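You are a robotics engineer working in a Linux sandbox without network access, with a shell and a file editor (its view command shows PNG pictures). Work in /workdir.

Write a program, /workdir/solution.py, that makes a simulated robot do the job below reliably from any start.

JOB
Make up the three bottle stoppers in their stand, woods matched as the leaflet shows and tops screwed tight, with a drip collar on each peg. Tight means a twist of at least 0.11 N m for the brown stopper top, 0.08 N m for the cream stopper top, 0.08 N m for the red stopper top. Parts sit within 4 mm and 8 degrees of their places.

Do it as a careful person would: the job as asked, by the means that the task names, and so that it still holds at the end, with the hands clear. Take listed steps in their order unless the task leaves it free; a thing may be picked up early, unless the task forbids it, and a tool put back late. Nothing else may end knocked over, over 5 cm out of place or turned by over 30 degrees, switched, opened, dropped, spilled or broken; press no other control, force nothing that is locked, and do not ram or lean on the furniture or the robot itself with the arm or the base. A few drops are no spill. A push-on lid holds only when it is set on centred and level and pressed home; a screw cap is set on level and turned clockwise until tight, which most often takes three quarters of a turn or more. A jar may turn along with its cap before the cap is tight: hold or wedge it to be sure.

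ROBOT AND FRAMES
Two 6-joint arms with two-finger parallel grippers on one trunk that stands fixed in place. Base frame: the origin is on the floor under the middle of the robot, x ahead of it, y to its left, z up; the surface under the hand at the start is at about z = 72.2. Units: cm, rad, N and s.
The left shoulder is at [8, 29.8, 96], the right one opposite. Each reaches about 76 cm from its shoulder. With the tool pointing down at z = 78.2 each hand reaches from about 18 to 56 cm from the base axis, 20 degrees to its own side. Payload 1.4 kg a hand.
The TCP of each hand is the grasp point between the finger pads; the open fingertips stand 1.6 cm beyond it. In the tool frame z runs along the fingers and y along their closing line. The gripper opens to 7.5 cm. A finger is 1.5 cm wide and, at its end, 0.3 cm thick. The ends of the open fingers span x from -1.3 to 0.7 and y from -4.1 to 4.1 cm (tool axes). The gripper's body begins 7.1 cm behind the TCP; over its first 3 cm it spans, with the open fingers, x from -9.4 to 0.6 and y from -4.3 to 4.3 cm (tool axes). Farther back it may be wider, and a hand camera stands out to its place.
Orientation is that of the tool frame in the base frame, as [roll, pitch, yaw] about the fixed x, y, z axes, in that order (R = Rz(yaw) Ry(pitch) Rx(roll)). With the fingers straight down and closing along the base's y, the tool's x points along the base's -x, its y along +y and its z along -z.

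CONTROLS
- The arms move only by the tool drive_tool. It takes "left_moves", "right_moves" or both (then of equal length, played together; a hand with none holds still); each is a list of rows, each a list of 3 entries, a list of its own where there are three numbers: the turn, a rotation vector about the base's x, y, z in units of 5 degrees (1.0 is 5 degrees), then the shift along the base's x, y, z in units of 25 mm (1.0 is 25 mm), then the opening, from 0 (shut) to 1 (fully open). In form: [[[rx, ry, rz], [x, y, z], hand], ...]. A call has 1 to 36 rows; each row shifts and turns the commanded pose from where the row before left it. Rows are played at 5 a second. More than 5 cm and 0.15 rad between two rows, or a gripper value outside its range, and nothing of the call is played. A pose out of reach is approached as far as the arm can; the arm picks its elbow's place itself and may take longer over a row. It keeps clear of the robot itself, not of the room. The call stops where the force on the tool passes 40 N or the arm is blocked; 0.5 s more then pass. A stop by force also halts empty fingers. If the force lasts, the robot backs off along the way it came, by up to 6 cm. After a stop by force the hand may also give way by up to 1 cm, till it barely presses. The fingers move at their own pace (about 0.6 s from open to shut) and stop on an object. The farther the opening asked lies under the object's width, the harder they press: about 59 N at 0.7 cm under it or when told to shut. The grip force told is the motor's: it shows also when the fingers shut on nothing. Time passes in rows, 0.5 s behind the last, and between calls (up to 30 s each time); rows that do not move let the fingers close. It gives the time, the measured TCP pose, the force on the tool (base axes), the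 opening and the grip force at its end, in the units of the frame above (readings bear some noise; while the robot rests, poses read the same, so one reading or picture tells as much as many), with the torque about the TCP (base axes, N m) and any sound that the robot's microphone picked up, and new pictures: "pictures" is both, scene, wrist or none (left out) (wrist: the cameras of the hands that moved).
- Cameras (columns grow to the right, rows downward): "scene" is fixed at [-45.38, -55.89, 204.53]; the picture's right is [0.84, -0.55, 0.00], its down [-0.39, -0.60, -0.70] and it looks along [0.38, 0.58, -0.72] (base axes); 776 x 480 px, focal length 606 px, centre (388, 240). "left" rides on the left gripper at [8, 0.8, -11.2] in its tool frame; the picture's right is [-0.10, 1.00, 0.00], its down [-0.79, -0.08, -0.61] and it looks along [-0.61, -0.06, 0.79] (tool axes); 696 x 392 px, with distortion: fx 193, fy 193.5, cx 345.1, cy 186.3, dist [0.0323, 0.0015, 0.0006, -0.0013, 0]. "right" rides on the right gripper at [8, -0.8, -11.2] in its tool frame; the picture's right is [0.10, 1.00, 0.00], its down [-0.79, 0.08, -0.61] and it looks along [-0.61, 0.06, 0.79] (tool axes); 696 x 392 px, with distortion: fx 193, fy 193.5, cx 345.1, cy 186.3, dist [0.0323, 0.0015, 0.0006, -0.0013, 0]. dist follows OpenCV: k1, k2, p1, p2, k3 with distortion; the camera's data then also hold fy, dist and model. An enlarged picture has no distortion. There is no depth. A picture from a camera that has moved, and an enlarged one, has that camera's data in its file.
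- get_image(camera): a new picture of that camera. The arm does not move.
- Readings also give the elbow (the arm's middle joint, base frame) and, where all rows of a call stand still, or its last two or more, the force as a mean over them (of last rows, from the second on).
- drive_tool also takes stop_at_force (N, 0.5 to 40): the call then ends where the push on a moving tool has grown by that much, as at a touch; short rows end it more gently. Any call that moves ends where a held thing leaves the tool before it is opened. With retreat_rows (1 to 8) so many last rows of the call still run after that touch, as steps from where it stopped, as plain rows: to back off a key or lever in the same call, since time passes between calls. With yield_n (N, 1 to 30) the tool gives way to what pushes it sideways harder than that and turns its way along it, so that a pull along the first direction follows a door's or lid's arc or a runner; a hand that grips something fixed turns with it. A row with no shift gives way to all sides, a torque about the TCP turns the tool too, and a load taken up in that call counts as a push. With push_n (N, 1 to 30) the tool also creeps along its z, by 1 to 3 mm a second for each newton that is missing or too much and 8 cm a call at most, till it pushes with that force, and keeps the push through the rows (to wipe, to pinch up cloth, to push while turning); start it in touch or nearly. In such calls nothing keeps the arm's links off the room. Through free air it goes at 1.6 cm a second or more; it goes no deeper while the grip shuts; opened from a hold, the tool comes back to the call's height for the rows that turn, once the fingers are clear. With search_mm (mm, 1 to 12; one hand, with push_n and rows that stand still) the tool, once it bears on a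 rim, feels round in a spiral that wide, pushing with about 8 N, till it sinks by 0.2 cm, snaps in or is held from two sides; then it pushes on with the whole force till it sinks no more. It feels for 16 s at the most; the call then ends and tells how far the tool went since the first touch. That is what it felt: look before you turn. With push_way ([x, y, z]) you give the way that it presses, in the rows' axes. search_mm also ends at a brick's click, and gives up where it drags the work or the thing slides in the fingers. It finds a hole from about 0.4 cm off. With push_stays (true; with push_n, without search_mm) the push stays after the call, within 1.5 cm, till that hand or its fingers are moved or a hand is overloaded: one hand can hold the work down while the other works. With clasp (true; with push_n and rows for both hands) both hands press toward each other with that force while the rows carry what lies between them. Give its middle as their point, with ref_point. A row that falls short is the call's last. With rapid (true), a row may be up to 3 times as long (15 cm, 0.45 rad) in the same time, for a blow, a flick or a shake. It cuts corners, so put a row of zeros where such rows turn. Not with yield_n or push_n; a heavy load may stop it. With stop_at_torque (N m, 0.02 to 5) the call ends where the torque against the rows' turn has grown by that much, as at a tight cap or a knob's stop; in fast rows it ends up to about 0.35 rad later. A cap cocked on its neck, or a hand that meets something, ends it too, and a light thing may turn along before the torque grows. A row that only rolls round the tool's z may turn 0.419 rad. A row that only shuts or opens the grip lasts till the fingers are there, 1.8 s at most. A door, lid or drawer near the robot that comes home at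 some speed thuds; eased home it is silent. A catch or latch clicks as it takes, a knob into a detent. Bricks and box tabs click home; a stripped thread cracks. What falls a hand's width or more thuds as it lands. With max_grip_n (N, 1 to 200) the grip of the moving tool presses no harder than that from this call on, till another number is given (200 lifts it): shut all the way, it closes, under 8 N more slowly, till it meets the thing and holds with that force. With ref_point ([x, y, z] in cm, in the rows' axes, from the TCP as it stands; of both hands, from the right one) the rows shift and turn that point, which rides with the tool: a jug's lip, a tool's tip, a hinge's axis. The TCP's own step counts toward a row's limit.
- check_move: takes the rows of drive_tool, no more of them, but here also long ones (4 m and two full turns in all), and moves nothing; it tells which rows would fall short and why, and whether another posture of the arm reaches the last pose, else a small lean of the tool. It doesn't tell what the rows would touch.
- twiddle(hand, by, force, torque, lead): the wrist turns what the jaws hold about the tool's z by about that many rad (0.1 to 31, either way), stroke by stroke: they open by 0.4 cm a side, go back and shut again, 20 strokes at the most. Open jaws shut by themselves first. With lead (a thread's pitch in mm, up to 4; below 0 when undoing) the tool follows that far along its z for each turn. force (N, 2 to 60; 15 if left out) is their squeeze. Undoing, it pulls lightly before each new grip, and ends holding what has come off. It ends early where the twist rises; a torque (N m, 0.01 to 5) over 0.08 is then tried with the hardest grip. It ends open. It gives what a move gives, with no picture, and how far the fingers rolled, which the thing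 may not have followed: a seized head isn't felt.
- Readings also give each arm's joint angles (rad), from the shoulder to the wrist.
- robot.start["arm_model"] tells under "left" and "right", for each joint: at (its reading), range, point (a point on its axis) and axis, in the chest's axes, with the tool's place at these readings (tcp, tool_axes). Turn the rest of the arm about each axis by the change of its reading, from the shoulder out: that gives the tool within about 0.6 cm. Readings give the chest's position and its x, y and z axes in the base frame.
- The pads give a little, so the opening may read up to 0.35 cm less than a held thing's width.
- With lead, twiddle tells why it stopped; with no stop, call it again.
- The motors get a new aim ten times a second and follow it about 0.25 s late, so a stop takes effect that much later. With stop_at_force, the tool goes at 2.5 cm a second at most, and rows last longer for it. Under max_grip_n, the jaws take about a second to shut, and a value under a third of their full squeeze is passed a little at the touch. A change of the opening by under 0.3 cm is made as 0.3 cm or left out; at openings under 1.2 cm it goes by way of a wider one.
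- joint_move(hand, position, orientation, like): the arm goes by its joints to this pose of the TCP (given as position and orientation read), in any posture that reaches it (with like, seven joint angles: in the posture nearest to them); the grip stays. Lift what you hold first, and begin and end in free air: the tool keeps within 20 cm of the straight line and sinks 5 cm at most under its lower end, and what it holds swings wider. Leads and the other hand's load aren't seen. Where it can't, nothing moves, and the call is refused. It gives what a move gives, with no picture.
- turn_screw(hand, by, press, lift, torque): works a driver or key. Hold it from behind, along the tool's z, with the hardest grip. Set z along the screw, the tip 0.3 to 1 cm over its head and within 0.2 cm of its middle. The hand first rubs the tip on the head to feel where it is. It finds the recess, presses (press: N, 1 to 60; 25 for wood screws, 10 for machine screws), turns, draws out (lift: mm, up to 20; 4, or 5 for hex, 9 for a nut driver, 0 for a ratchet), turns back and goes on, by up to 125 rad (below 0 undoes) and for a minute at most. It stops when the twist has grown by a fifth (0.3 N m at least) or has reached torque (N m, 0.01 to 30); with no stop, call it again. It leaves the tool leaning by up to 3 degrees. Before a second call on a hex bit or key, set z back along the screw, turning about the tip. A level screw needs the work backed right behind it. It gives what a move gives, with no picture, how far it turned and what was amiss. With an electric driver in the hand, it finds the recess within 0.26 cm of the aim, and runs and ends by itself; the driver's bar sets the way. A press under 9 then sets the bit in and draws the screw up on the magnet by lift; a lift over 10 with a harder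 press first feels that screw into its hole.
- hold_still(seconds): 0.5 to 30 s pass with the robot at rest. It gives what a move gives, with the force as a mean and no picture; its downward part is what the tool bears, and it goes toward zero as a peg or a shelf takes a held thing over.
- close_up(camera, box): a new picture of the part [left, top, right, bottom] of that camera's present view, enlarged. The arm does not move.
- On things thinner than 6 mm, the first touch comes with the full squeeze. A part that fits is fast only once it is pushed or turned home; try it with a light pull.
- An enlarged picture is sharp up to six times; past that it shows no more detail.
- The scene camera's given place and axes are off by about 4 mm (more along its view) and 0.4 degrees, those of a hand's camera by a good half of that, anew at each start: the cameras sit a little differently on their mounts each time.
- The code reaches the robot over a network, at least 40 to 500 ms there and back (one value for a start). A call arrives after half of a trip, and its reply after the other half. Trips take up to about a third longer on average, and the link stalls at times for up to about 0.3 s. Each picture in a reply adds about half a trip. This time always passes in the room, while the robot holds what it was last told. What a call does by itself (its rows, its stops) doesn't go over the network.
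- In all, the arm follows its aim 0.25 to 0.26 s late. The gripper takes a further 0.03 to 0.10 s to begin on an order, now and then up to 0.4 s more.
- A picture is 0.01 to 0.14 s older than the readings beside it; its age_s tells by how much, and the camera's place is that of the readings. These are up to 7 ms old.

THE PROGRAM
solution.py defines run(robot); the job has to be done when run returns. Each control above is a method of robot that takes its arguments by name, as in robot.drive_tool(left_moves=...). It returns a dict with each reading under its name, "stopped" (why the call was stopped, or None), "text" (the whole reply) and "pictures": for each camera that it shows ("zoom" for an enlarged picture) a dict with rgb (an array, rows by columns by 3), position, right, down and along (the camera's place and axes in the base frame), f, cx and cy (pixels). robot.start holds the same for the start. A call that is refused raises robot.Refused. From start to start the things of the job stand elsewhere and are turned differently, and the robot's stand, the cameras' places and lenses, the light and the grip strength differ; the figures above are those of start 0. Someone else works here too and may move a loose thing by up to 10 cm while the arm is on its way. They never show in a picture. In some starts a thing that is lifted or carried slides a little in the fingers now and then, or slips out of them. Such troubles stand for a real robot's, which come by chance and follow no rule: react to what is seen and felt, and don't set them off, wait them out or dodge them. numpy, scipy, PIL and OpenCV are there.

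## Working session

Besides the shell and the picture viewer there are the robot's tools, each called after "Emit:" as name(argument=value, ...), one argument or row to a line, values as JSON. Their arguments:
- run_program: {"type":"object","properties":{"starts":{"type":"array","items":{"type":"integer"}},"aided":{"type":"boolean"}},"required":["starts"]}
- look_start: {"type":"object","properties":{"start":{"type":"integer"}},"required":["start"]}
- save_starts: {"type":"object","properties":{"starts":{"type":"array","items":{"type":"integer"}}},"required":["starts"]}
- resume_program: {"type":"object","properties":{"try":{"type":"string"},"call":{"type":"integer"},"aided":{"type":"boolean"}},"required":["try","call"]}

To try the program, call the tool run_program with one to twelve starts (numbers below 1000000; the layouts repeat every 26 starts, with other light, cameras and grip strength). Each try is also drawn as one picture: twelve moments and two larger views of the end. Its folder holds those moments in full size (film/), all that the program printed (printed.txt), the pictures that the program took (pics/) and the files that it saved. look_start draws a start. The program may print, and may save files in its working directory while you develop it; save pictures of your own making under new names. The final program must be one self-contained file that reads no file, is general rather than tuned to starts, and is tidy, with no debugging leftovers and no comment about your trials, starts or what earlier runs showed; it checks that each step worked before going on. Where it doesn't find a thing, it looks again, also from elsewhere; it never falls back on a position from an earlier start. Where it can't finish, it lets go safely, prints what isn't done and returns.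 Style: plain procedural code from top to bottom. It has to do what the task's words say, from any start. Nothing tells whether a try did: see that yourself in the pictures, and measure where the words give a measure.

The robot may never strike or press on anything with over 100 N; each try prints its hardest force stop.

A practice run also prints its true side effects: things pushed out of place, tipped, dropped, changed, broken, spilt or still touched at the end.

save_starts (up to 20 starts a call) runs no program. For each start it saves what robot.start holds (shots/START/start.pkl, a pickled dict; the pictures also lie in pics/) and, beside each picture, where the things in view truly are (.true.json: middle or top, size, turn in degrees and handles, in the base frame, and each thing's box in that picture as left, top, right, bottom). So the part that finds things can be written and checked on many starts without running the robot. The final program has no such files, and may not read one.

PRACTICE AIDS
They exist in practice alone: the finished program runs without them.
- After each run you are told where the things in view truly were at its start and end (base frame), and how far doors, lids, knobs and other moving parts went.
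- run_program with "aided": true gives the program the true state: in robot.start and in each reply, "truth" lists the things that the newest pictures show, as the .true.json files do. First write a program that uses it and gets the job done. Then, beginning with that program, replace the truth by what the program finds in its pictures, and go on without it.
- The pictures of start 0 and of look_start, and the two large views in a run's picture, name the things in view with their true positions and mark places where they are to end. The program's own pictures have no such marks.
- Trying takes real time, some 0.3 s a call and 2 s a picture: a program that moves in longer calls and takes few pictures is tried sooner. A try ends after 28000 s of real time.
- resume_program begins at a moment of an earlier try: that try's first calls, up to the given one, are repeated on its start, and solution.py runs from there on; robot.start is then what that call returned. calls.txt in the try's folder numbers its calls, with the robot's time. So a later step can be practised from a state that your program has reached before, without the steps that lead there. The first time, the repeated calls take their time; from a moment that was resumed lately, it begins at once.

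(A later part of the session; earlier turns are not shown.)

```bash
cd /workdir && ls && wc -l src/*.py && cat src/a_base.py
```

```text
ba.py
build.py
cands.pkl
core.py
dev.py
errm.py
errm2.py
errm3.py
exp1.py
exp2.py
exp3.py
exp4.py
exp5.py
exp6.py
exp7.py
exp8.py
ident.py
kin0.py
last.sh
lay.py
lib0.py
mont.py
pics
runs
shots
solution.py
src
start0
t1.py
t2.py
t3.py
t4.py
t5.py
t6.py
t7.py
track.pkl
track0.py
track2.pkl
truth0.py
v
vis0.py
  323 src/a_base.py
  284 src/b_vision.py
  133 src/c_parts.py
  194 src/c_search.py
  150 src/d_motion.py
   99 src/e_looking.py
 1183 total
"""Makes up three bottle stoppers in their stand and puts a drip collar on each peg.

Lengths are in cm. Unless said otherwise, places are in the board frame: its origin is the middle of the
parts board's top face, x points away from the robot, y to its left and z up. The hand cameras tie each
arm to that frame: every picture of the board, rack and stand refines a model of the arm's errors.
"""
import itertools
import math

import cv2
import numpy as np
from scipy.spatial.transform import Rotation

UP = np.array([0.0, 0.0, 1.0])
SIDE = {'left': 1.0, 'right': -1.0}
OTHER = {'left': 'right', 'right': 'left'}

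# The robot: joint ranges, and what a hand carries, in tool axes.
JOINT_LOW = np.array([-2.58, -1.53, 0.42, -1.535, 0.035, -2.059])
JOINT_HIGH = np.array([3.01, 2.05, 3.05, 1.535, 3.106, 2.059])
WRIST_TO_TCP = np.array([4.4, 0.0, 16.63])
POINTING_DOWN = np.diag([-1.0, 1.0, -1.0])
FULL_OPENING = 7.5

# The furniture of the job.
BOARD_HEIGHT = 73.4
TABLE = -1.2
BOARD = (np.array([-16.0, -40.0, TABLE]), np.array([16.0, 40.0, 0.0]))
RACK = (np.array([-8.8, 20.7, 0.0]), np.array([8.8, 24.3, 4.0]))
STAND = (np.array([-4.0, -13.5, 0.0]), np.array([4.0, 13.5, 4.2]))
LEAFLET = (np.array([-0.2, -21.3, -0.6]), np.array([14.0, 21.3, 30.2]))
LEAFLET_LEAN = math.radians(29.4)
HOLES = {'left': 5.8, 'middle': 0.0, 'right': -5.8}
PEGS = {'left': 11.0, 'right': -11.0}

# The parts are solids of revolution: rows of radius and height, from the end that goes down.
BORE = [(0, 1.5), (0.4, 1.5), (0.4, 0)]
PROFILES = {
    'cone': [(0, 0), (0.23, 0), (0.95, 3.0), (1.0, 3.8), (1.24, 3.8), (1.24, 5.2), (0.39, 5.2), (0.39, 7.75),
             (0.3, 7.9), (0, 7.9)],
    'ring': [(0.44, 0), (1.58, 0), (1.58, 1.6), (0.44, 1.6)],
    'collar': [(1.62, 0), (2.38, 0), (2.38, 2.0), (1.62, 2.0)],
    'red top': BORE + [(1.29, 0), (1.33, 0.35), (1.52, 0.7), (1.65, 1.4), (1.7, 2.1), (1.69, 2.8), (1.56, 3.4),
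                       (1.39, 3.7), (0, 3.7)],
    'brown top': BORE + [(1.29, 0), (1.28, 0.3), (1.13, 0.7), (1.17, 1.1), (1.39, 1.5), (1.7, 2.1), (1.79, 2.75),
                         (1.67, 3.35), (1.32, 3.9), (0.71, 4.29), (0, 4.4)],
    'cream top': BORE + [(1.3, 0), (1.555, 0.55), (1.69, 1.3), (1.7, 2.1), (1.58, 2.9), (1.345, 3.7), (1.01, 4.35),
                         (0.58, 4.78), (0, 4.9)],
    'peg': [(0, 0), (1.5, 0), (1.5, 2.15), (1.3, 2.4), (0, 2.4)]}
CONE_BANDS = (1.9, 2.0, 2.4, 2.5, 2.9, 3.0)

world = {}
arms = {}


class Trouble(Exception):
    """A step did not work out; the caller looks again and tries anew."""


# ---------------------------------------------------------------- geometry

def unit(v):
    return v / (np.linalg.norm(v, axis=-1, keepdims=True) + 1e-12)


def rotation(vector):
    """The matrix of a rotation vector, or the matrices of rows of them."""
    vector = np.array(vector, float)
    return cv2.Rodrigues(vector)[0] if vector.ndim == 1 else Rotation.from_rotvec(vector).as_matrix()


def rotation_vector(matrix):
    skew = np.array([matrix[2, 1] - matrix[1, 2], matrix[0, 2] - matrix[2, 0], matrix[1, 0] - matrix[0, 1]])
    if np.trace(matrix) < -0.99:
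        return cv2.Rodrigues(np.array(matrix))[0].ravel()
    return unit(skew) * math.atan2(np.linalg.norm(skew), np.trace(matrix) - 1)


def about_axis(axis, angle):
    """The matrix (or matrices) of a turn about the x (0), y (1) or z (2) axis."""
    a, b = (axis + 1) % 3, (axis + 2) % 3
    matrix = np.zeros(np.shape(angle) + (3, 3))
    matrix[..., axis, axis] = 1
    matrix[..., a, a] = matrix[..., b, b] = np.cos(angle)
    matrix[..., b, a] = np.sin(angle)
    matrix[..., a, b] = -matrix[..., b, a]
    return matrix


def about_x(angle):
    return about_axis(0, angle)


def about_y(angle):
    return about_axis(1, angle)


def about_z(angle):
    return about_axis(2, angle)


def tool_axes(heading, lean):
    """Tool axes with a level closing line; the fingers lean from straight down toward the heading (degrees)."""
    return about_z(np.radians(heading)) @ about_y(-np.radians(lean)) @ POINTING_DOWN


def direction(heading, tilt):
    """The unit vector that is tilted from straight up toward the heading (degrees)."""
    return about_z(np.radians(heading)) @ about_y(np.radians(tilt)) @ UP


def angle_between(a, b):
    return math.degrees(math.atan2(np.linalg.norm(np.cross(a, b)), np.dot(a, b)))


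def swing(a, b):
    """The shortest rotation that takes direction a to direction b."""
    pivot = np.cross(a, b)
    if np.linalg.norm(pivot) < 1e-6:
        pivot = np.cross(a, [0.3, 0.9, 0.1])
    return rotation(unit(pivot) * math.radians(angle_between(a, b)))


def compose(a, b):
    """Pose b, given in frame a. A pose is a pair of a position and a matrix of axes, or of stacks of them."""
    return a[0] + (a[1] @ b[0][..., None])[..., 0], a[1] @ b[1]


def inverse(a):
    back = np.swapaxes(a[1], -1, -2)
    return -(back @ a[0][..., None])[..., 0], back


def shifted(pose, step):
    return pose[0] + step, pose[1]


def turned(pose, point, matrix):
    return point + matrix @ (pose[0] - point), matrix @ pose[1]


def difference(a, b):
    """The shift and the rotation vector that lead from pose a to pose b."""
    return np.r_[b[0] - a[0], rotation_vector(b[1] @ a[1].T)]


def nudged(pose, change):
    return pose[0] + change[:3], rotation(change[3:6]) @ pose[1]


def box_distance(points, box):
    out = np.maximum(box[0] - points, points - box[1])
    return np.linalg.norm(np.maximum(out, 0), axis=-1) + np.minimum(out.max(-1), 0)


def surface_height(points, margin=0.0):
    return np.where((np.abs(points[..., :2]) < BOARD[1][:2] - margin).all(-1), 0.0, TABLE)


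def on_stand(y, z):
    return compose(world['stand'], (np.array([0.0, y, z]), np.eye(3)))


# ---------------------------------------------------------------- the arms' kinematics and errors

def link_frames(hand, q, errors=None):
    """The frames from the arm's foot to its TCP; errors holds a small shift and turn ahead of each joint."""
    side, q = SIDE[hand], q.T
    links = [(about_z(-side * q[0]), (2, 0, 0)), (about_y(q[1]), (0, 0, 26.4)),
             (about_y(q[2] - math.pi / 2), (24.5, 0, 6)), (about_y(q[3] - math.pi / 2), (0, 0, -7.4)),
             (about_x(side * (q[4] - math.pi / 2)), (0, 0, 0)), (about_z(side * q[5]) @ POINTING_DOWN, WRIST_TO_TCP)]
    position, axes = np.array([6, 30 * side, 96.0]), np.eye(3)
    frames = []
    for i, (turn, offset) in enumerate(links):
        if errors is not None:
            position, axes = position + axes @ errors[i, :3], axes @ rotation(errors[i, 3:])
        frames.append((position, axes))
        axes = axes @ turn
        position = position + axes @ offset
    return frames + [(position, axes)]


def solve_joints(hand, pose):
    """The joint angles for a pose (or many) as the motors read it; not numbers beyond the arm's length."""
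    side = SIDE[hand]
    x, y, z = np.moveaxis(pose[0] - pose[1] @ WRIST_TO_TCP - (6, 30 * side, 96.0), -1, 0)
    swivel = np.arctan2(y, x)
    m = np.moveaxis(about_z(-swivel) @ pose[1] @ POINTING_DOWN, (-2, -1), (0, 1))
    pitch, yaw, roll = np.arctan2(m[0, 2], m[2, 2]), np.arcsin(np.clip(-m[1, 2], -1, 1)), np.arctan2(m[1, 0], m[1, 1])
    out, high = np.hypot(x, y) - 2 + 7.4 * np.sin(pitch), z + 7.4 * np.cos(pitch)
    forearm = math.hypot(24.5, 6)
    bend = (out ** 2 + high ** 2 - 26.4 ** 2 - forearm ** 2) / (2 * 26.4 * forearm)
    bend = np.arccos(np.where(np.abs(bend) <= 1, bend, np.nan))
    shoulder = np.arctan2(out, high) - np.arctan2(forearm * np.sin(bend), 26.4 + forearm * np.cos(bend))
    elbow = bend + math.atan2(6, 24.5)
    return np.stack([-side * swivel, shoulder, elbow, pitch + math.pi - shoulder - elbow,
                     side * yaw + math.pi / 2, side * roll], -1)


def joint_room(q):
    return np.nan_to_num(np.minimum(q - JOINT_LOW, JOINT_HIGH - q).min(-1), nan=-1.0)


def correction(hand, q):
    """The pose that takes what the motors read at these angles to the true place in the board frame."""
    return compose(link_frames(hand, q, arms[hand]['errors'])[-1], inverse(link_frames(hand, q)[-1]))


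def rough_joints(hand, pose):
    """The joint angles that bring the TCP about to a true pose (or many), heeding the chief errors only."""
    errors = arms[hand]['errors']
    foot = np.array([6, 30 * SIDE[hand], 96.0])
    turn = rotation(errors[0, 3:])
    q = solve_joints(hand, ((pose[0] - foot - errors[0, :3]) @ turn + foot, turn.T @ pose[1]))
    return q - (0, errors[1, 4], errors[2, 4], errors[3, 4], SIDE[hand] * errors[4, 3], SIDE[hand] * errors[5, 5])


def reach(hand, pose):
    """The joint angles and the reading that bring the TCP truly to a pose."""
    q = rough_joints(hand, pose)
    for _ in range(3):
        reading = compose(inverse(correction(hand, q if np.isfinite(q).all() else arms[hand]['q'])), pose)
        q = solve_joints(hand, reading)
    return q, reading


def tool_pose(hand):
    return compose(correction(hand, arms[hand]['q']), arms[hand]['reading'])


def expected_eye(hand, q, given):
    """The true pose of a hand camera whose given pose was read at q, and how it depends on the errors."""
    errors = arms[hand]['errors']
    frames = link_frames(hand, q, errors)
    position, axes = compose(frames[-1], compose(inverse(link_frames(hand, q)[-1]), given))
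    tool = frames[-1][1]
    position, axes = position + tool @ errors[6, :3], rotation(tool @ errors[6, 3:]) @ axes
    slopes = np.zeros((6, 7, 6))
    for i, (origin, frame) in enumerate(frames[:-1] + [(position, tool)]):
        slopes[:3, i, :3] = frame if i else np.eye(3)
        slopes[:3, i, 3:] = np.cross(frame.T, position - origin).T
        slopes[3:, i, 3:] = frame
    return (position, axes), slopes.reshape(6, 42)


def calibrate(hand):
    """Fits the arm's errors to the camera poses that were measured so far; later ones count for more."""
    arm = arms[hand]
    spread = np.tile([0.12, 0.12, 0.12, 0.008, 0.008, 0.008], (7, 1))
    spread[0] = arm['foot_spread']
    spread[3, 4], spread[4, 3], spread[5, 5], spread[5, 2] = 0.06, 0.04, 0.07, 0.4
    spread[6] = *arm['mount_spread'], 0.005, 0.005, 0.005
    mean = np.zeros((7, 6))
    mean[0] = arm['foot']
    mean[6, :3] = arm['mount']
    for _ in range(3 if len(arm['sightings']) < 8 else 1):
        matrix = np.diag(spread.ravel() ** -2.0)
        vector = matrix @ (mean - arm['errors']).ravel()
        for age, (q, given, seen, information) in enumerate(arm['sightings'][::-1]):
            eye, slopes = expected_eye(hand, q, given)
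            noise = np.diag([0.03 ** 2] * 3 + [0.0012 ** 2] * 3) * (1 + age / 6)
            weight = np.linalg.inv(np.linalg.inv(information) + noise)
            miss = difference(eye, seen)
            weight /= 1 + (miss @ weight @ miss) / 40 * (len(arm['sightings']) >= 8)
            matrix += slopes.T @ weight @ slopes
            vector += slopes.T @ weight @ miss
        arm['doubt'] = np.linalg.inv(matrix)
        arm['errors'] = arm['errors'] + (arm['doubt'] @ vector).reshape(7, 6)


# ---------------------------------------------------------------- talking to the robot

def take_readings(reply):
    for hand, arm in arms.items():
        if hand + '_position' in reply:
            roll, pitch, yaw = reply[hand + '_orientation']
            arm['reading'] = np.array(reply[hand + '_position'], float), about_z(yaw) @ about_y(pitch) @ about_x(roll)
            arm['q'] = np.delete(np.array(reply[hand + '_joint angles'], float), 2)
            arm['width'] = reply[hand + '_width']


def call(control, **arguments):
    try:
        reply = getattr(world['robot'], control)(**arguments)
    except world['robot'].Refused as refusal:
        raise Trouble(f'{control} was refused: {refusal}') from refusal
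    take_readings(reply)
    dev_call(control, arguments, reply)  #dev
    return reply


def begin(robot):
    world.clear()
    world.update(robot=robot, stand=(np.array([6.0, 0.0, 0.0]), np.eye(3)), parts=[], views=[], leaflet=None)
    for hand in SIDE:
        arms[hand] = dict(errors=np.zeros((7, 6)), sightings=[], mount=np.zeros(3), mount_spread=np.full(3, 0.25),
                          foot=np.array([-47, 0, -BOARD_HEIGHT, 0, 0, 0]), opening=FULL_OPENING, held=None,
                          foot_spread=np.array([20, 20, 0.7, 0.008, 0.008, 0.1]))
        calibrate(hand)
    take_readings(robot.start)
    for arm in arms.values():
        arm['aim'] = arm['reading']


def drive(hand, readings, pace=1.0, rests=1, **options):
    """Drives the aim through poses given as readings; tells the reply of the last call."""
    arm = arms[hand]
    share = float(np.clip(arm['opening'] / FULL_OPENING, 0, 1))
    stops = [arm['aim']] + list(readings)
    legs = [difference(a, b) for a, b in zip(stops, stops[1:])]
    marks = np.cumsum([0] + [max(np.linalg.norm(leg[:3]) / 3.8, np.linalg.norm(leg[3:]) / 0.14, 1e-6) / pace for leg in legs])
    aims = stops[:1]
    for mark in np.linspace(0, marks[-1], math.ceil(marks[-1]) + 1)[1:]:
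        i = min(np.searchsorted(marks, mark), len(legs)) - 1
        aims.append(nudged(stops[i], legs[i] * (mark - marks[i]) / (marks[i + 1] - marks[i])))
    steps = [difference(a, b) for a, b in zip(aims, aims[1:])] + [np.zeros(6)] * rests
    rows = [[(s[3:] / math.radians(5)).tolist(), (s[:3] / 2.5).tolist(), share] for s in steps]
    for first in range(0, len(rows), 36):
        reply = call('drive_tool', pictures='none', **{hand + '_moves': rows[first:first + 36]}, **options)
        if reply['stopped']:
            break
    arm['aim'] = arm['reading'] if reply['stopped'] else aims[-1]
    return reply
```

```bash
cd /workdir && cat src/b_vision.py src/c_parts.py
```

```text
# ---------------------------------------------------------------- cameras

def make_view(picture):
    u, _, v = np.linalg.svd(np.array([picture['right'], picture['down'], picture['along']], float).T)
    return dict(eye=(np.array(picture['position'], float), u @ v), rgb=picture['rgb'],
                focal=np.array([picture['f'], picture.get('fy', picture['f'])]),
                centre=np.array([picture['cx'], picture['cy']]), lens=np.array(picture.get('dist', [0.0] * 5)),
                smooth=cv2.GaussianBlur(picture['rgb'].astype(np.float32), (0, 0), 0.8),
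                blocked=np.zeros(picture['rgb'].shape[:2], np.uint8), gradients={})


def bend_rays(view, x, y):
    k1, k2, p1, p2 = view['lens'][:4]
    r2 = x * x + y * y
    gain = 1 + k1 * r2 + k2 * r2 * r2
    return x * gain + 2 * p1 * x * y + p2 * (r2 + 2 * x * x), y * gain + p1 * (r2 + 2 * y * y) + 2 * p2 * x * y


def project(view, points, eye=None):
    position, axes = eye or view['eye']
    local = (points - position) @ axes
    depth = np.maximum(local[..., 2], 0.25 * np.linalg.norm(local, axis=-1))
    return np.stack(bend_rays(view, local[..., 0] / depth, local[..., 1] / depth), -1) * view['focal'] + view['centre']


def rays(view, pixels):
    goal = (pixels - view['centre']) / view['focal']
    flat = goal.copy()
    for _ in range(12):
        flat += 0.7 * (goal - np.stack(bend_rays(view, flat[..., 0], flat[..., 1]), -1))
    return unit(np.concatenate([flat, np.ones_like(flat[..., :1])], -1) @ view['eye'][1].T)


def sample(image, pixels):
    flat = pixels.reshape(-1, 2).astype(np.float32)
    rows = np.resize(flat, (len(flat) // 512 + 1, 512, 2)) if len(flat) else np.zeros((1, 512, 2), np.float32)
    values = cv2.remap(image, rows[..., 0], rows[..., 1], cv2.INTER_LINEAR, borderMode=cv2.BORDER_REPLICATE)
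    return values.reshape(-1, *image.shape[2:])[:len(flat)].reshape(*pixels.shape[:-1], *image.shape[2:])


def in_frame(view, pixels):
    high, wide = view['blocked'].shape
    inside = (pixels > 3).all(-1) & (pixels < (wide - 4, high - 4)).all(-1)
    return inside & (sample(view['blocked'], pixels) == 0)


def in_picture(view, points):
    return in_frame(view, project(view, points))


def behind_box(origin, points, box):
    with np.errstate(divide='ignore', invalid='ignore'):
        a, b = (box[0] + 0.05 - origin) / (points - origin), (box[1] - 0.05 - origin) / (points - origin)
    enter, leave = np.minimum(a, b).max(-1), np.maximum(a, b).min(-1)
    return (enter < leave) & (enter < 0.995) & (leave > 0)


def in_sight(view, points):
    """Which points the picture shows, with the hand, the board, the rack and the stand in the way."""
    origin = view['eye'][0]
    place, axes = world['stand']
    hidden = behind_box(origin, points, RACK) | behind_box(origin, points, BOARD)
    return in_picture(view, points) & ~hidden & ~behind_box((origin - place) @ axes, (points - place) @ axes, STAND)


def hand_view(hand, picture):
    """A hand camera's picture, placed by the arm's model, with the pixels that the gripper covers marked."""
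    view = make_view(picture)
    arm = arms[hand]
    view.update(hand=hand, q=arm['q'], given=view['eye'], width=arm['width'], reading=arm['reading'],
                tool=tool_pose(hand))
    view['eye'] = expected_eye(hand, arm['q'], view['given'])[0]
    half = arm['width'] / 2
    solids = [list(itertools.product((1.6, -9.4), (-6.3, 6.3), (-5.7, -9.0))),
              list(itertools.product((1.0, -8.0), (-4.5, 4.5), (-9.0, -14.0)))]
    for side in (-1, 1):
        solids.append([(x, side * (half + out), z) for x, z, thick in
                       ((0.9, 1.8, 0.5), (-0.7, 1.8, 0.5), (0.9, -4.5, 2.6), (0.9, -6.0, 2.6), (-9.4, -4.2, 1.0))
                       for out in (-0.05, thick)])
    for corners in solids:
        pixels = project(view, view['tool'][0] + np.array(corners) @ view['tool'][1].T)
        cv2.fillConvexPoly(view['blocked'], cv2.convexHull(np.round(pixels).astype(np.int32)), 255)
    return view


def photograph(hand):
    return hand_view(hand, call('get_image', camera=hand)['pictures'][hand])


def board_grey(view):
    if 'grey' not in view:
        points = np.array([(x, y, 0.0) for x in np.arange(-15, 15.1, 1.5) for y in np.arange(-39, 39.1, 1.5)])
        seen = sample(view['smooth'], project(view, points[in_sight(view, points)]))
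        view['grey'] = np.median(seen, 0) if len(seen) > 40 else None
    return view['grey']


def close_up(view, point, radius):
    """An enlarged picture round a point, taken from where the view was taken."""
    size = np.array(view['blocked'].shape[::-1], float)
    half = size / size[1] * np.clip(1.15 * radius * view['focal'][0] / np.linalg.norm(point - view['eye'][0])
                                    / (unit(point - view['eye'][0]) @ view['eye'][1][:, 2]) ** 2, size[1] / 12, size[1] / 3)
    centre = np.clip(project(view, point), half, size - half)
    box = [int(round(v)) for v in (*(centre - half), *(centre + half))]
    zoom = hand_view(view['hand'], call('close_up', camera=view['hand'], box=box)['pictures']['zoom'])
    return dict(zoom, grey=board_grey(view))


# ---------------------------------------------------------------- edges

def edge_normals(view, points, tangents):
    pixels = project(view, points)
    along = unit(project(view, points + 0.02 * tangents) - pixels)
    return pixels, np.stack([along[:, 1], -along[:, 0]], -1)


def find_edges(view, pixels, normals, span):
    """How far along each normal the likeliest edge lies within span pixels, and how strong it is."""
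    offsets = np.arange(-math.ceil(span) - 1, math.ceil(span) + 1.1, 0.5)
    along = np.stack([-normals[:, 1], normals[:, 0]], -1)[:, None]
    line = pixels[:, None] + offsets[None, :, None] * normals[:, None]
    profile = sum(sample(view['smooth'], line + k * along) for k in (-1.5, 0, 1.5)) / 3
    steep = np.linalg.norm(profile[:, 2:] - profile[:, :-2], axis=2) * 100 / (50 + profile[:, 1:-1].mean(2))
    before, here, after = steep[:, :-2], steep[:, 1:-1], steep[:, 2:]
    offsets = offsets[2:-2]
    merit = np.minimum(here, 25) * (here >= before) * (here > after) * np.exp(-(offsets / span) ** 2)
    pick = np.arange(len(pixels)), merit.argmax(1)
    finer = 0.25 * (before[pick] - after[pick]) / np.minimum(before[pick] - 2 * here[pick] + after[pick], -1e-6)
    return offsets[pick[1]] + np.clip(finer, -0.5, 0.5), here[pick] * (merit[pick] > 0)


def robust_step(slopes, offsets, trust, scale, stiffness, pull):
    """The change that moves a model onto its edges, heeding strays little, and what the edges tell of it."""
    change = np.zeros(len(pull))
    for _ in range(5):
        weight = trust / (1 + ((offsets - slopes @ change) / scale) ** 2)
        information = slopes.T @ (slopes * weight[:, None])
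        change = np.linalg.solve(information + stiffness, slopes.T @ (weight * offsets) + stiffness @ pull)
    return change, information, offsets - slopes @ change


def box_edges(box, step, with_foot=False):
    """Rows of point, tangent and the two faces' normals along the edges of a box."""
    rows = []
    for axis, ends in itertools.product(range(3), itertools.product((0, 1), repeat=2)):
        across = [i for i in range(3) if i != axis]
        if across[1] == 2 and ends[1] == 0 and not with_foot:
            continue
        count = max(1, int((box[1][axis] - box[0][axis]) / step))
        for share in (np.arange(count) + 0.5) / count:
            point = box[0] + share * (box[1] - box[0])
            point[across] = [box[end][i] for i, end in zip(across, ends)]
            rows.append(np.r_[point, np.eye(3)[axis], np.ravel([np.eye(3)[i] * (2 * e - 1) for i, e in zip(across, ends)])])
    return np.array(rows)


def hole_edges(centre, radius):
    return np.array([np.r_[centre + radius * direction(a, 90), direction(a + 90, 90), UP, UP] for a in range(0, 360, 24)])


BOARD_EDGES = np.vstack([box_edges(BOARD, 1.0), box_edges(RACK, 0.8)]
                        + [hole_edges(np.array([x, 22.5, 4.0]), 0.98) for x in (-7, 0, 7)])
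STAND_EDGES = np.vstack([box_edges(STAND, 0.6)] + [hole_edges(np.array([0, y, 4.2]), 0.95) for y in HOLES.values()])


def placed_edges(edges, pose):
    edges = (edges.reshape(-1, 3) @ pose[1].T).reshape(-1, 12)
    edges[:, :3] += pose[0]
    return edges


def stand_edges():
    return placed_edges(STAND_EDGES, world['stand'])


def visible_edges(view, edges):
    back = unit(view['eye'][0] - edges[:, :3])
    facing = np.maximum((back * edges[:, 6:9]).sum(1), (back * edges[:, 9:]).sum(1))
    return edges[(facing > 0.05) & in_sight(view, edges[:, :3])]


def track(view, spans, expected, doubt):
    """Moves the view's eye till the furniture fits the picture; tells the number and share of edges met."""
    everything = np.vstack([BOARD_EDGES, stand_edges()])
    stiffness = np.linalg.inv(doubt)
    for span in spans:
        edges = visible_edges(view, everything)
        if len(edges) < 25:
            return 0, 0.0, None
        pixels, normals = edge_normals(view, edges[:, :3], edges[:, 3:6])
        offsets, strength = find_edges(view, pixels, normals, span)
        moved = project(view, edges[:, :3], nudged_eyes(view['eye'], 1e-4 * np.eye(6)))
        slopes = ((moved - pixels) * normals).sum(2).T / 1e-4
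        change, information, rest = robust_step(slopes, offsets, 1.0 * (strength > 4), 0.17 * span, stiffness,
                                                difference(view['eye'], expected))
        view['eye'] = nudged(view['eye'], change)
    met = (strength > 4) & (np.abs(rest) < 0.7)
    return met.sum(), met.mean(), information + np.diag([0.1] * 3 + [10] * 3)


def nudged_eyes(eye, changes):
    return eye[0] + changes[:, None, :3], rotation(changes[:, 3:]) @ eye[1]


def best_changes(view, changes, blur, count):
    """Those changes of the camera's pose that lay the furniture's edges on the strongest gradients."""
    soft = cv2.GaussianBlur(view['smooth'], (0, 0), blur) * blur
    free = cv2.erode(np.uint8(view['blocked'] == 0), np.ones((5, 5), np.uint8), borderValue=0)[..., None]
    edges = np.vstack([BOARD_EDGES, stand_edges()])[::2]
    eyes = nudged_eyes(view['eye'], changes)
    pixels = project(view, edges[:, :3], eyes)
    along = unit(project(view, edges[:, :3] + 0.02 * edges[:, 3:6], eyes) - pixels)
    across = (sample(cv2.Sobel(soft, -1, 1, 0) * free, pixels) * along[..., 1:]
              - sample(cv2.Sobel(soft, -1, 0, 1) * free, pixels) * along[..., :1])
    back = eyes[0] - edges[:, :3]
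    front = np.maximum((back * edges[:, 6:9]).sum(2), (back * edges[:, 9:]).sum(2)) > 0
    scores = (np.minimum(np.linalg.norm(across, axis=2), 120) * front).sum(1)
    return changes[np.argsort(scores)[::-1][:count]]


def scatter(doubt, count):
    """Changes that cover a covariance, the first of them zero."""
    draws = np.random.default_rng(0).standard_normal((count, len(doubt)))
    draws[0] = 0
    return draws @ np.linalg.cholesky(doubt).T


def sight(view):
    """Measures where a hand's picture was taken from and refines the arm's model with it."""
    hand = view['hand']
    expected, slopes = expected_eye(hand, view['q'], view['given'])
    doubt = slopes @ arms[hand]['doubt'] @ slopes.T + np.diag([0.12 ** 2] * 3 + [0.005 ** 2] * 3)
    blur = np.sqrt(np.trace(doubt[:3, :3]) + 400 * np.trace(doubt[3:, 3:]))
    view['eye'] = expected
    starts, spans = np.zeros((1, 6)), (5, 3, 2, 2)
    if blur > 0.6:
        starts, spans = scatter(doubt, 800), (12, 8, 8, 6, 5, 4, 3, 2, 2)
        if blur > 8:
            shifts = [np.r_[x, y, 0, 0, 0, yaw] for x in np.arange(-16, 16.1, 2) for y in np.arange(-20, 20.1, 2)
                      for yaw in (-0.1, 0, 0.1)]
            leans = scatter(np.diag([0.5, 0.5, 0.5, 0.04, 0.04, 0.04]) ** 2, 60)
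            leans[:, :3] += np.cross(leans[:, 3:], [0, 0, expected[0][2]] - 0.7 * expected[0][2] * expected[1][:, 2] * (1, 1, 0))
            starts = (best_changes(view, np.array(shifts), 6, 50)[:, None] + leans).reshape(-1, 6)
        starts = np.vstack([np.zeros(6), best_changes(view, starts, 3, 4 if blur <= 8 else 10)])
    trials = []
    for start in starts:
        view['eye'] = nudged(expected, start)
        trials.append((*track(view, spans, expected, doubt), view['eye']))
    count, share, information, seen = max(trials, key=lambda trial: trial[0] * trial[1])
    miss = difference(expected, seen)
    good = count > (120 if blur > 2 else 40) and share > 0.6 and miss @ np.linalg.solve(doubt, miss) < 30
    dev_log('sight', hand, good, round(blur, 2), count, round(share, 2), miss * [1, 1, 1, 57, 57, 57], miss @ np.linalg.solve(doubt, miss))  #dev
    if good:
        arms[hand]['sightings'] = arms[hand]['sightings'][-59:] + [(view['q'], view['given'], seen, information)]
        calibrate(hand)
    view['eye'] = expected_eye(hand, view['q'], view['given'])[0]
    view['tool'] = compose(correction(hand, view['q']), view['reading'])
    return good


def measure_mount(hand, views):
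    """Finds how the camera sits on the hand from the dark fingertips, against the brightest of the pictures."""
    bright = np.max([view['smooth'].max(2) for view in views], 0)
    view = views[0]
    eye = compose(inverse(view['reading']), view['given'])
    tips = np.array([[0.65, side * (view['width'] / 2 + 0.17), 1.57] for side in (-1, 1)])
    seen = []
    for pixel in project(view, tips, eye):
        patch = sample(bright, pixel + np.stack(np.meshgrid(np.arange(-18, 18, 0.25), np.arange(-14, 22, 0.25)), -1))
        low, high = np.percentile(patch, (3, 60))
        labels = cv2.connectedComponents(np.uint8(patch < (low + high) / 2))[1]
        rows, columns = np.nonzero((labels > 0) & np.isin(labels, labels[-1]))
        if high < low + 40 or len(rows) == 0 or rows.min() == 0:
            return
        seen.append(pixel + (columns[rows < rows.min() + 12].mean() / 4 - 18, rows.min() / 4 - 14))
    mount = np.zeros(3)
    for _ in range(3):
        pixels = project(view, tips, shifted(eye, mount))
        slopes = np.array([(project(view, tips, shifted(eye, mount + 0.01 * e)) - pixels).ravel() / 0.01 for e in np.eye(3)])
        mount += np.linalg.lstsq(slopes.T, (seen - pixels).ravel(), rcond=None)[0]
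    dev_log('mount', hand, mount, (seen - pixels).ravel(), arms[hand]['errors'][6, :3])  #dev
    if np.linalg.norm(mount) < 1.0:
        arms[hand].update(mount=mount, mount_spread=np.full(3, 0.04))
        calibrate(hand)
# ---------------------------------------------------------------- the look of a part

def distance_table(profile):
    """The distance to a solid of revolution, by height (from -8) and radius, in steps of a millimetre."""
    corners = np.float32(np.add(profile, (0, 8)))
    return np.array([[-cv2.pointPolygonTest(corners, (r / 10, z / 10), True) for r in range(90)] for z in range(240)])


def outline_table(profile, bands):
    """Where a solid may show edges: rows of radius, height and normals along its sides, and round its rims."""
    corners = np.array(profile, float)
    steps = np.roll(corners, -1, 0) - corners
    normals = unit(steps[:, ::-1] * (1, -1))
    sides, rims = [], []
    for corner, step, before, after in zip(corners, steps, np.roll(normals, 1, 0), normals):
        count = round(np.linalg.norm(step) / 0.3) if after[0] > 0.15 else 0
        sides += [(*corner + step * (i + 0.5) / count, *after, way) for i in range(count) for way in (-1, 1)]
        circles = [(corner, before, before @ after < 0.8)] if corner[0] > 0 else []
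        circles += [(corner + step * (z - corner[1]) / step[1], after, True) for z in bands if 0 < z - corner[1] < step[1]]
        for place, normal, sharp in circles:
            count = round(place[0] * 2 * math.pi / 0.33)
            rims += [(*place, *normal, *after, sharp, 2 * math.pi * (i + 0.5) / count) for i in range(count)]
    return np.array(sides), np.array(rims)


DISTANCES = {shape: distance_table(profile) for shape, profile in PROFILES.items()}
OUTLINES = {shape: outline_table(profile, CONE_BANDS if shape == 'cone' else ()) for shape, profile in PROFILES.items()}


def local_distance(points, shape):
    rows = np.clip(np.rint(points[..., 2] * 10) + 80, 0, 239).astype(int)
    return DISTANCES[shape][rows, np.minimum(np.rint(np.hypot(points[..., 0], points[..., 1]) * 10), 89).astype(int)]


def part_distance(points, shape, pose):
    return local_distance((points - pose[0]) @ pose[1], shape)


def length(shape):
    return max(z for _, z in PROFILES[shape])


def middle(shape, pose):
    return pose[0] + pose[1][..., 2] * length(shape) / 2


def round_axis(radius, height, angle):
    return np.stack(np.broadcast_arrays(radius * np.cos(angle), radius * np.sin(angle), height), -1)


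def skin(shape):
    """Points all round a part, in its own frame."""
    return np.vstack([round_axis(r, z, np.arange(12) * math.pi / 6) for r, z in PROFILES[shape] if r > 0])


def outline(shape, pose, origin):
    """The points and tangents of a part's edges as seen from origin, and which of them it does not hide itself."""
    sides, rims = OUTLINES[shape]
    eye = ((origin - pose[0])[..., None, :] @ pose[1])
    far, bearing, high = np.hypot(eye[..., 0], eye[..., 1]) + 1e-6, np.arctan2(eye[..., 1], eye[..., 0]), eye[..., 2]
    r, z, out, up, way = sides.T
    graze = (out * r + up * (z - high)) / (out * far)
    angle = bearing + way * np.arccos(np.clip(graze, -1, 1))
    points, tangents, shown = [round_axis(r, z, angle)], [round_axis(-up, out, angle)], [np.abs(graze) < 1]
    r, z, out, up, next_out, next_up, sharp, angle = rims.T
    one, two = [a * (far * np.cos(angle) - r) + b * (high - z) > 0 for a, b in ((out, up), (next_out, next_up))]
    points.append(round_axis(r, z, bearing + angle))
    tangents.append(round_axis(1, 0, bearing + angle + math.pi / 2))
    shown.append((one != two) | (one & (sharp > 0)))
    points, shown = np.concatenate(points, -2), np.concatenate(shown, -1)
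    back = unit(eye - points)
    for step in (0.25, 0.5, 0.9, 1.4, 2.0, 2.7, 3.5, 4.5, 5.5):
        shown &= local_distance(points + step * back, shape) > -0.06
    axes = np.swapaxes(pose[1], -1, -2)
    return pose[0][..., None, :] + points @ axes, np.concatenate(tangents, -2) @ axes, shown


def hidden_by(others, points, origin):
    """Which points lie behind any of the other things, given as shape and pose."""
    hidden = np.zeros(len(points), bool)
    back = unit(origin - points)
    for shape, pose in others:
        nearest = ((middle(shape, pose) - points) * back).sum(1)
        steps = np.maximum(nearest[:, None] + np.arange(-4, 4.1, 0.4), 0.3)
        hidden |= (part_distance(points[:, None] + steps[..., None] * back[:, None], shape, pose) < 0.03).any(1)
    return hidden


def fit_edges(edges_of, pose, views, doubt, spans):
    """Moves a thing from its expected pose till its edges fit the pictures, searching so many cm to either side.

    Each of several pictures may be a little off. Tells the pose, the share of edges met and their number.
    """
    expected, slips = pose, np.zeros((len(views), 3))
    stiffness = np.eye(6 + slips.size) / (0.07 if len(views) > 1 else 1e-3) ** 2
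    stiffness[:6, :6] = np.linalg.inv(doubt)
    share, count = 0.0, 0
    for span in spans:
        slopes, rows = [], []
        for i, view in enumerate(views):
            points, tangents = edges_of(shifted(pose, slips[i]), view)
            if len(points) < 8:
                continue
            pixels, normals = edge_normals(view, points, tangents)
            across = ((project(view, points + 1e-3 * np.eye(3)[:, None]) - pixels) * normals).sum(2).T / 1e-3
            scale = np.linalg.norm(across, axis=1)
            offsets, strength = find_edges(view, pixels, normals, max(span * np.median(scale), 1.5))
            noise = np.hypot(0.4, 0.012 * scale)
            slopes.append(np.c_[across, np.cross(points - pose[0], across), np.kron(np.eye(len(views))[i], across)]
                          / noise[:, None])
            rows.append(np.c_[offsets / noise, np.clip(strength / 6 - 0.3, 0, 1), np.maximum(span * scale, 1.5) / noise])
        if not rows:
            break
        offsets, trust, width = np.vstack(rows).T
        change, _, rest = robust_step(np.vstack(slopes), offsets, 0.3 * trust, 0.3 * width, stiffness,
                                      np.r_[difference(pose, expected), -slips.ravel()])
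        pose, slips = nudged(pose, change), slips + change[6:].reshape(-1, 3)
        share, count = (trust * np.exp(-(rest / 2) ** 2)).mean(), len(rest)
    return pose, share, count


def fit_part(shape, pose, views, doubt, spans=(0.5, 0.5, 0.4, 0.3, 0.25, 0.2, 0.15, 0.15), others=()):
    """Fits a part to the pictures; the doubt is about its middle, and the others may hide some of it."""
    to_foot = -length(shape) / 2 * UP, np.eye(3)
    others = [other for other in others if np.linalg.norm(other[1][0] - pose[0]) < 12]

    def edges_of(centre, view):
        points, tangents, shown = outline(shape, compose(centre, to_foot), view['eye'][0])
        shown &= in_sight(view, points) & ~hidden_by(others, points, view['eye'][0])
        return points[shown], tangents[shown]

    centre, share, count = fit_edges(edges_of, (middle(shape, pose), pose[1]), views, doubt, spans)
    return compose(centre, to_foot), share, count
```

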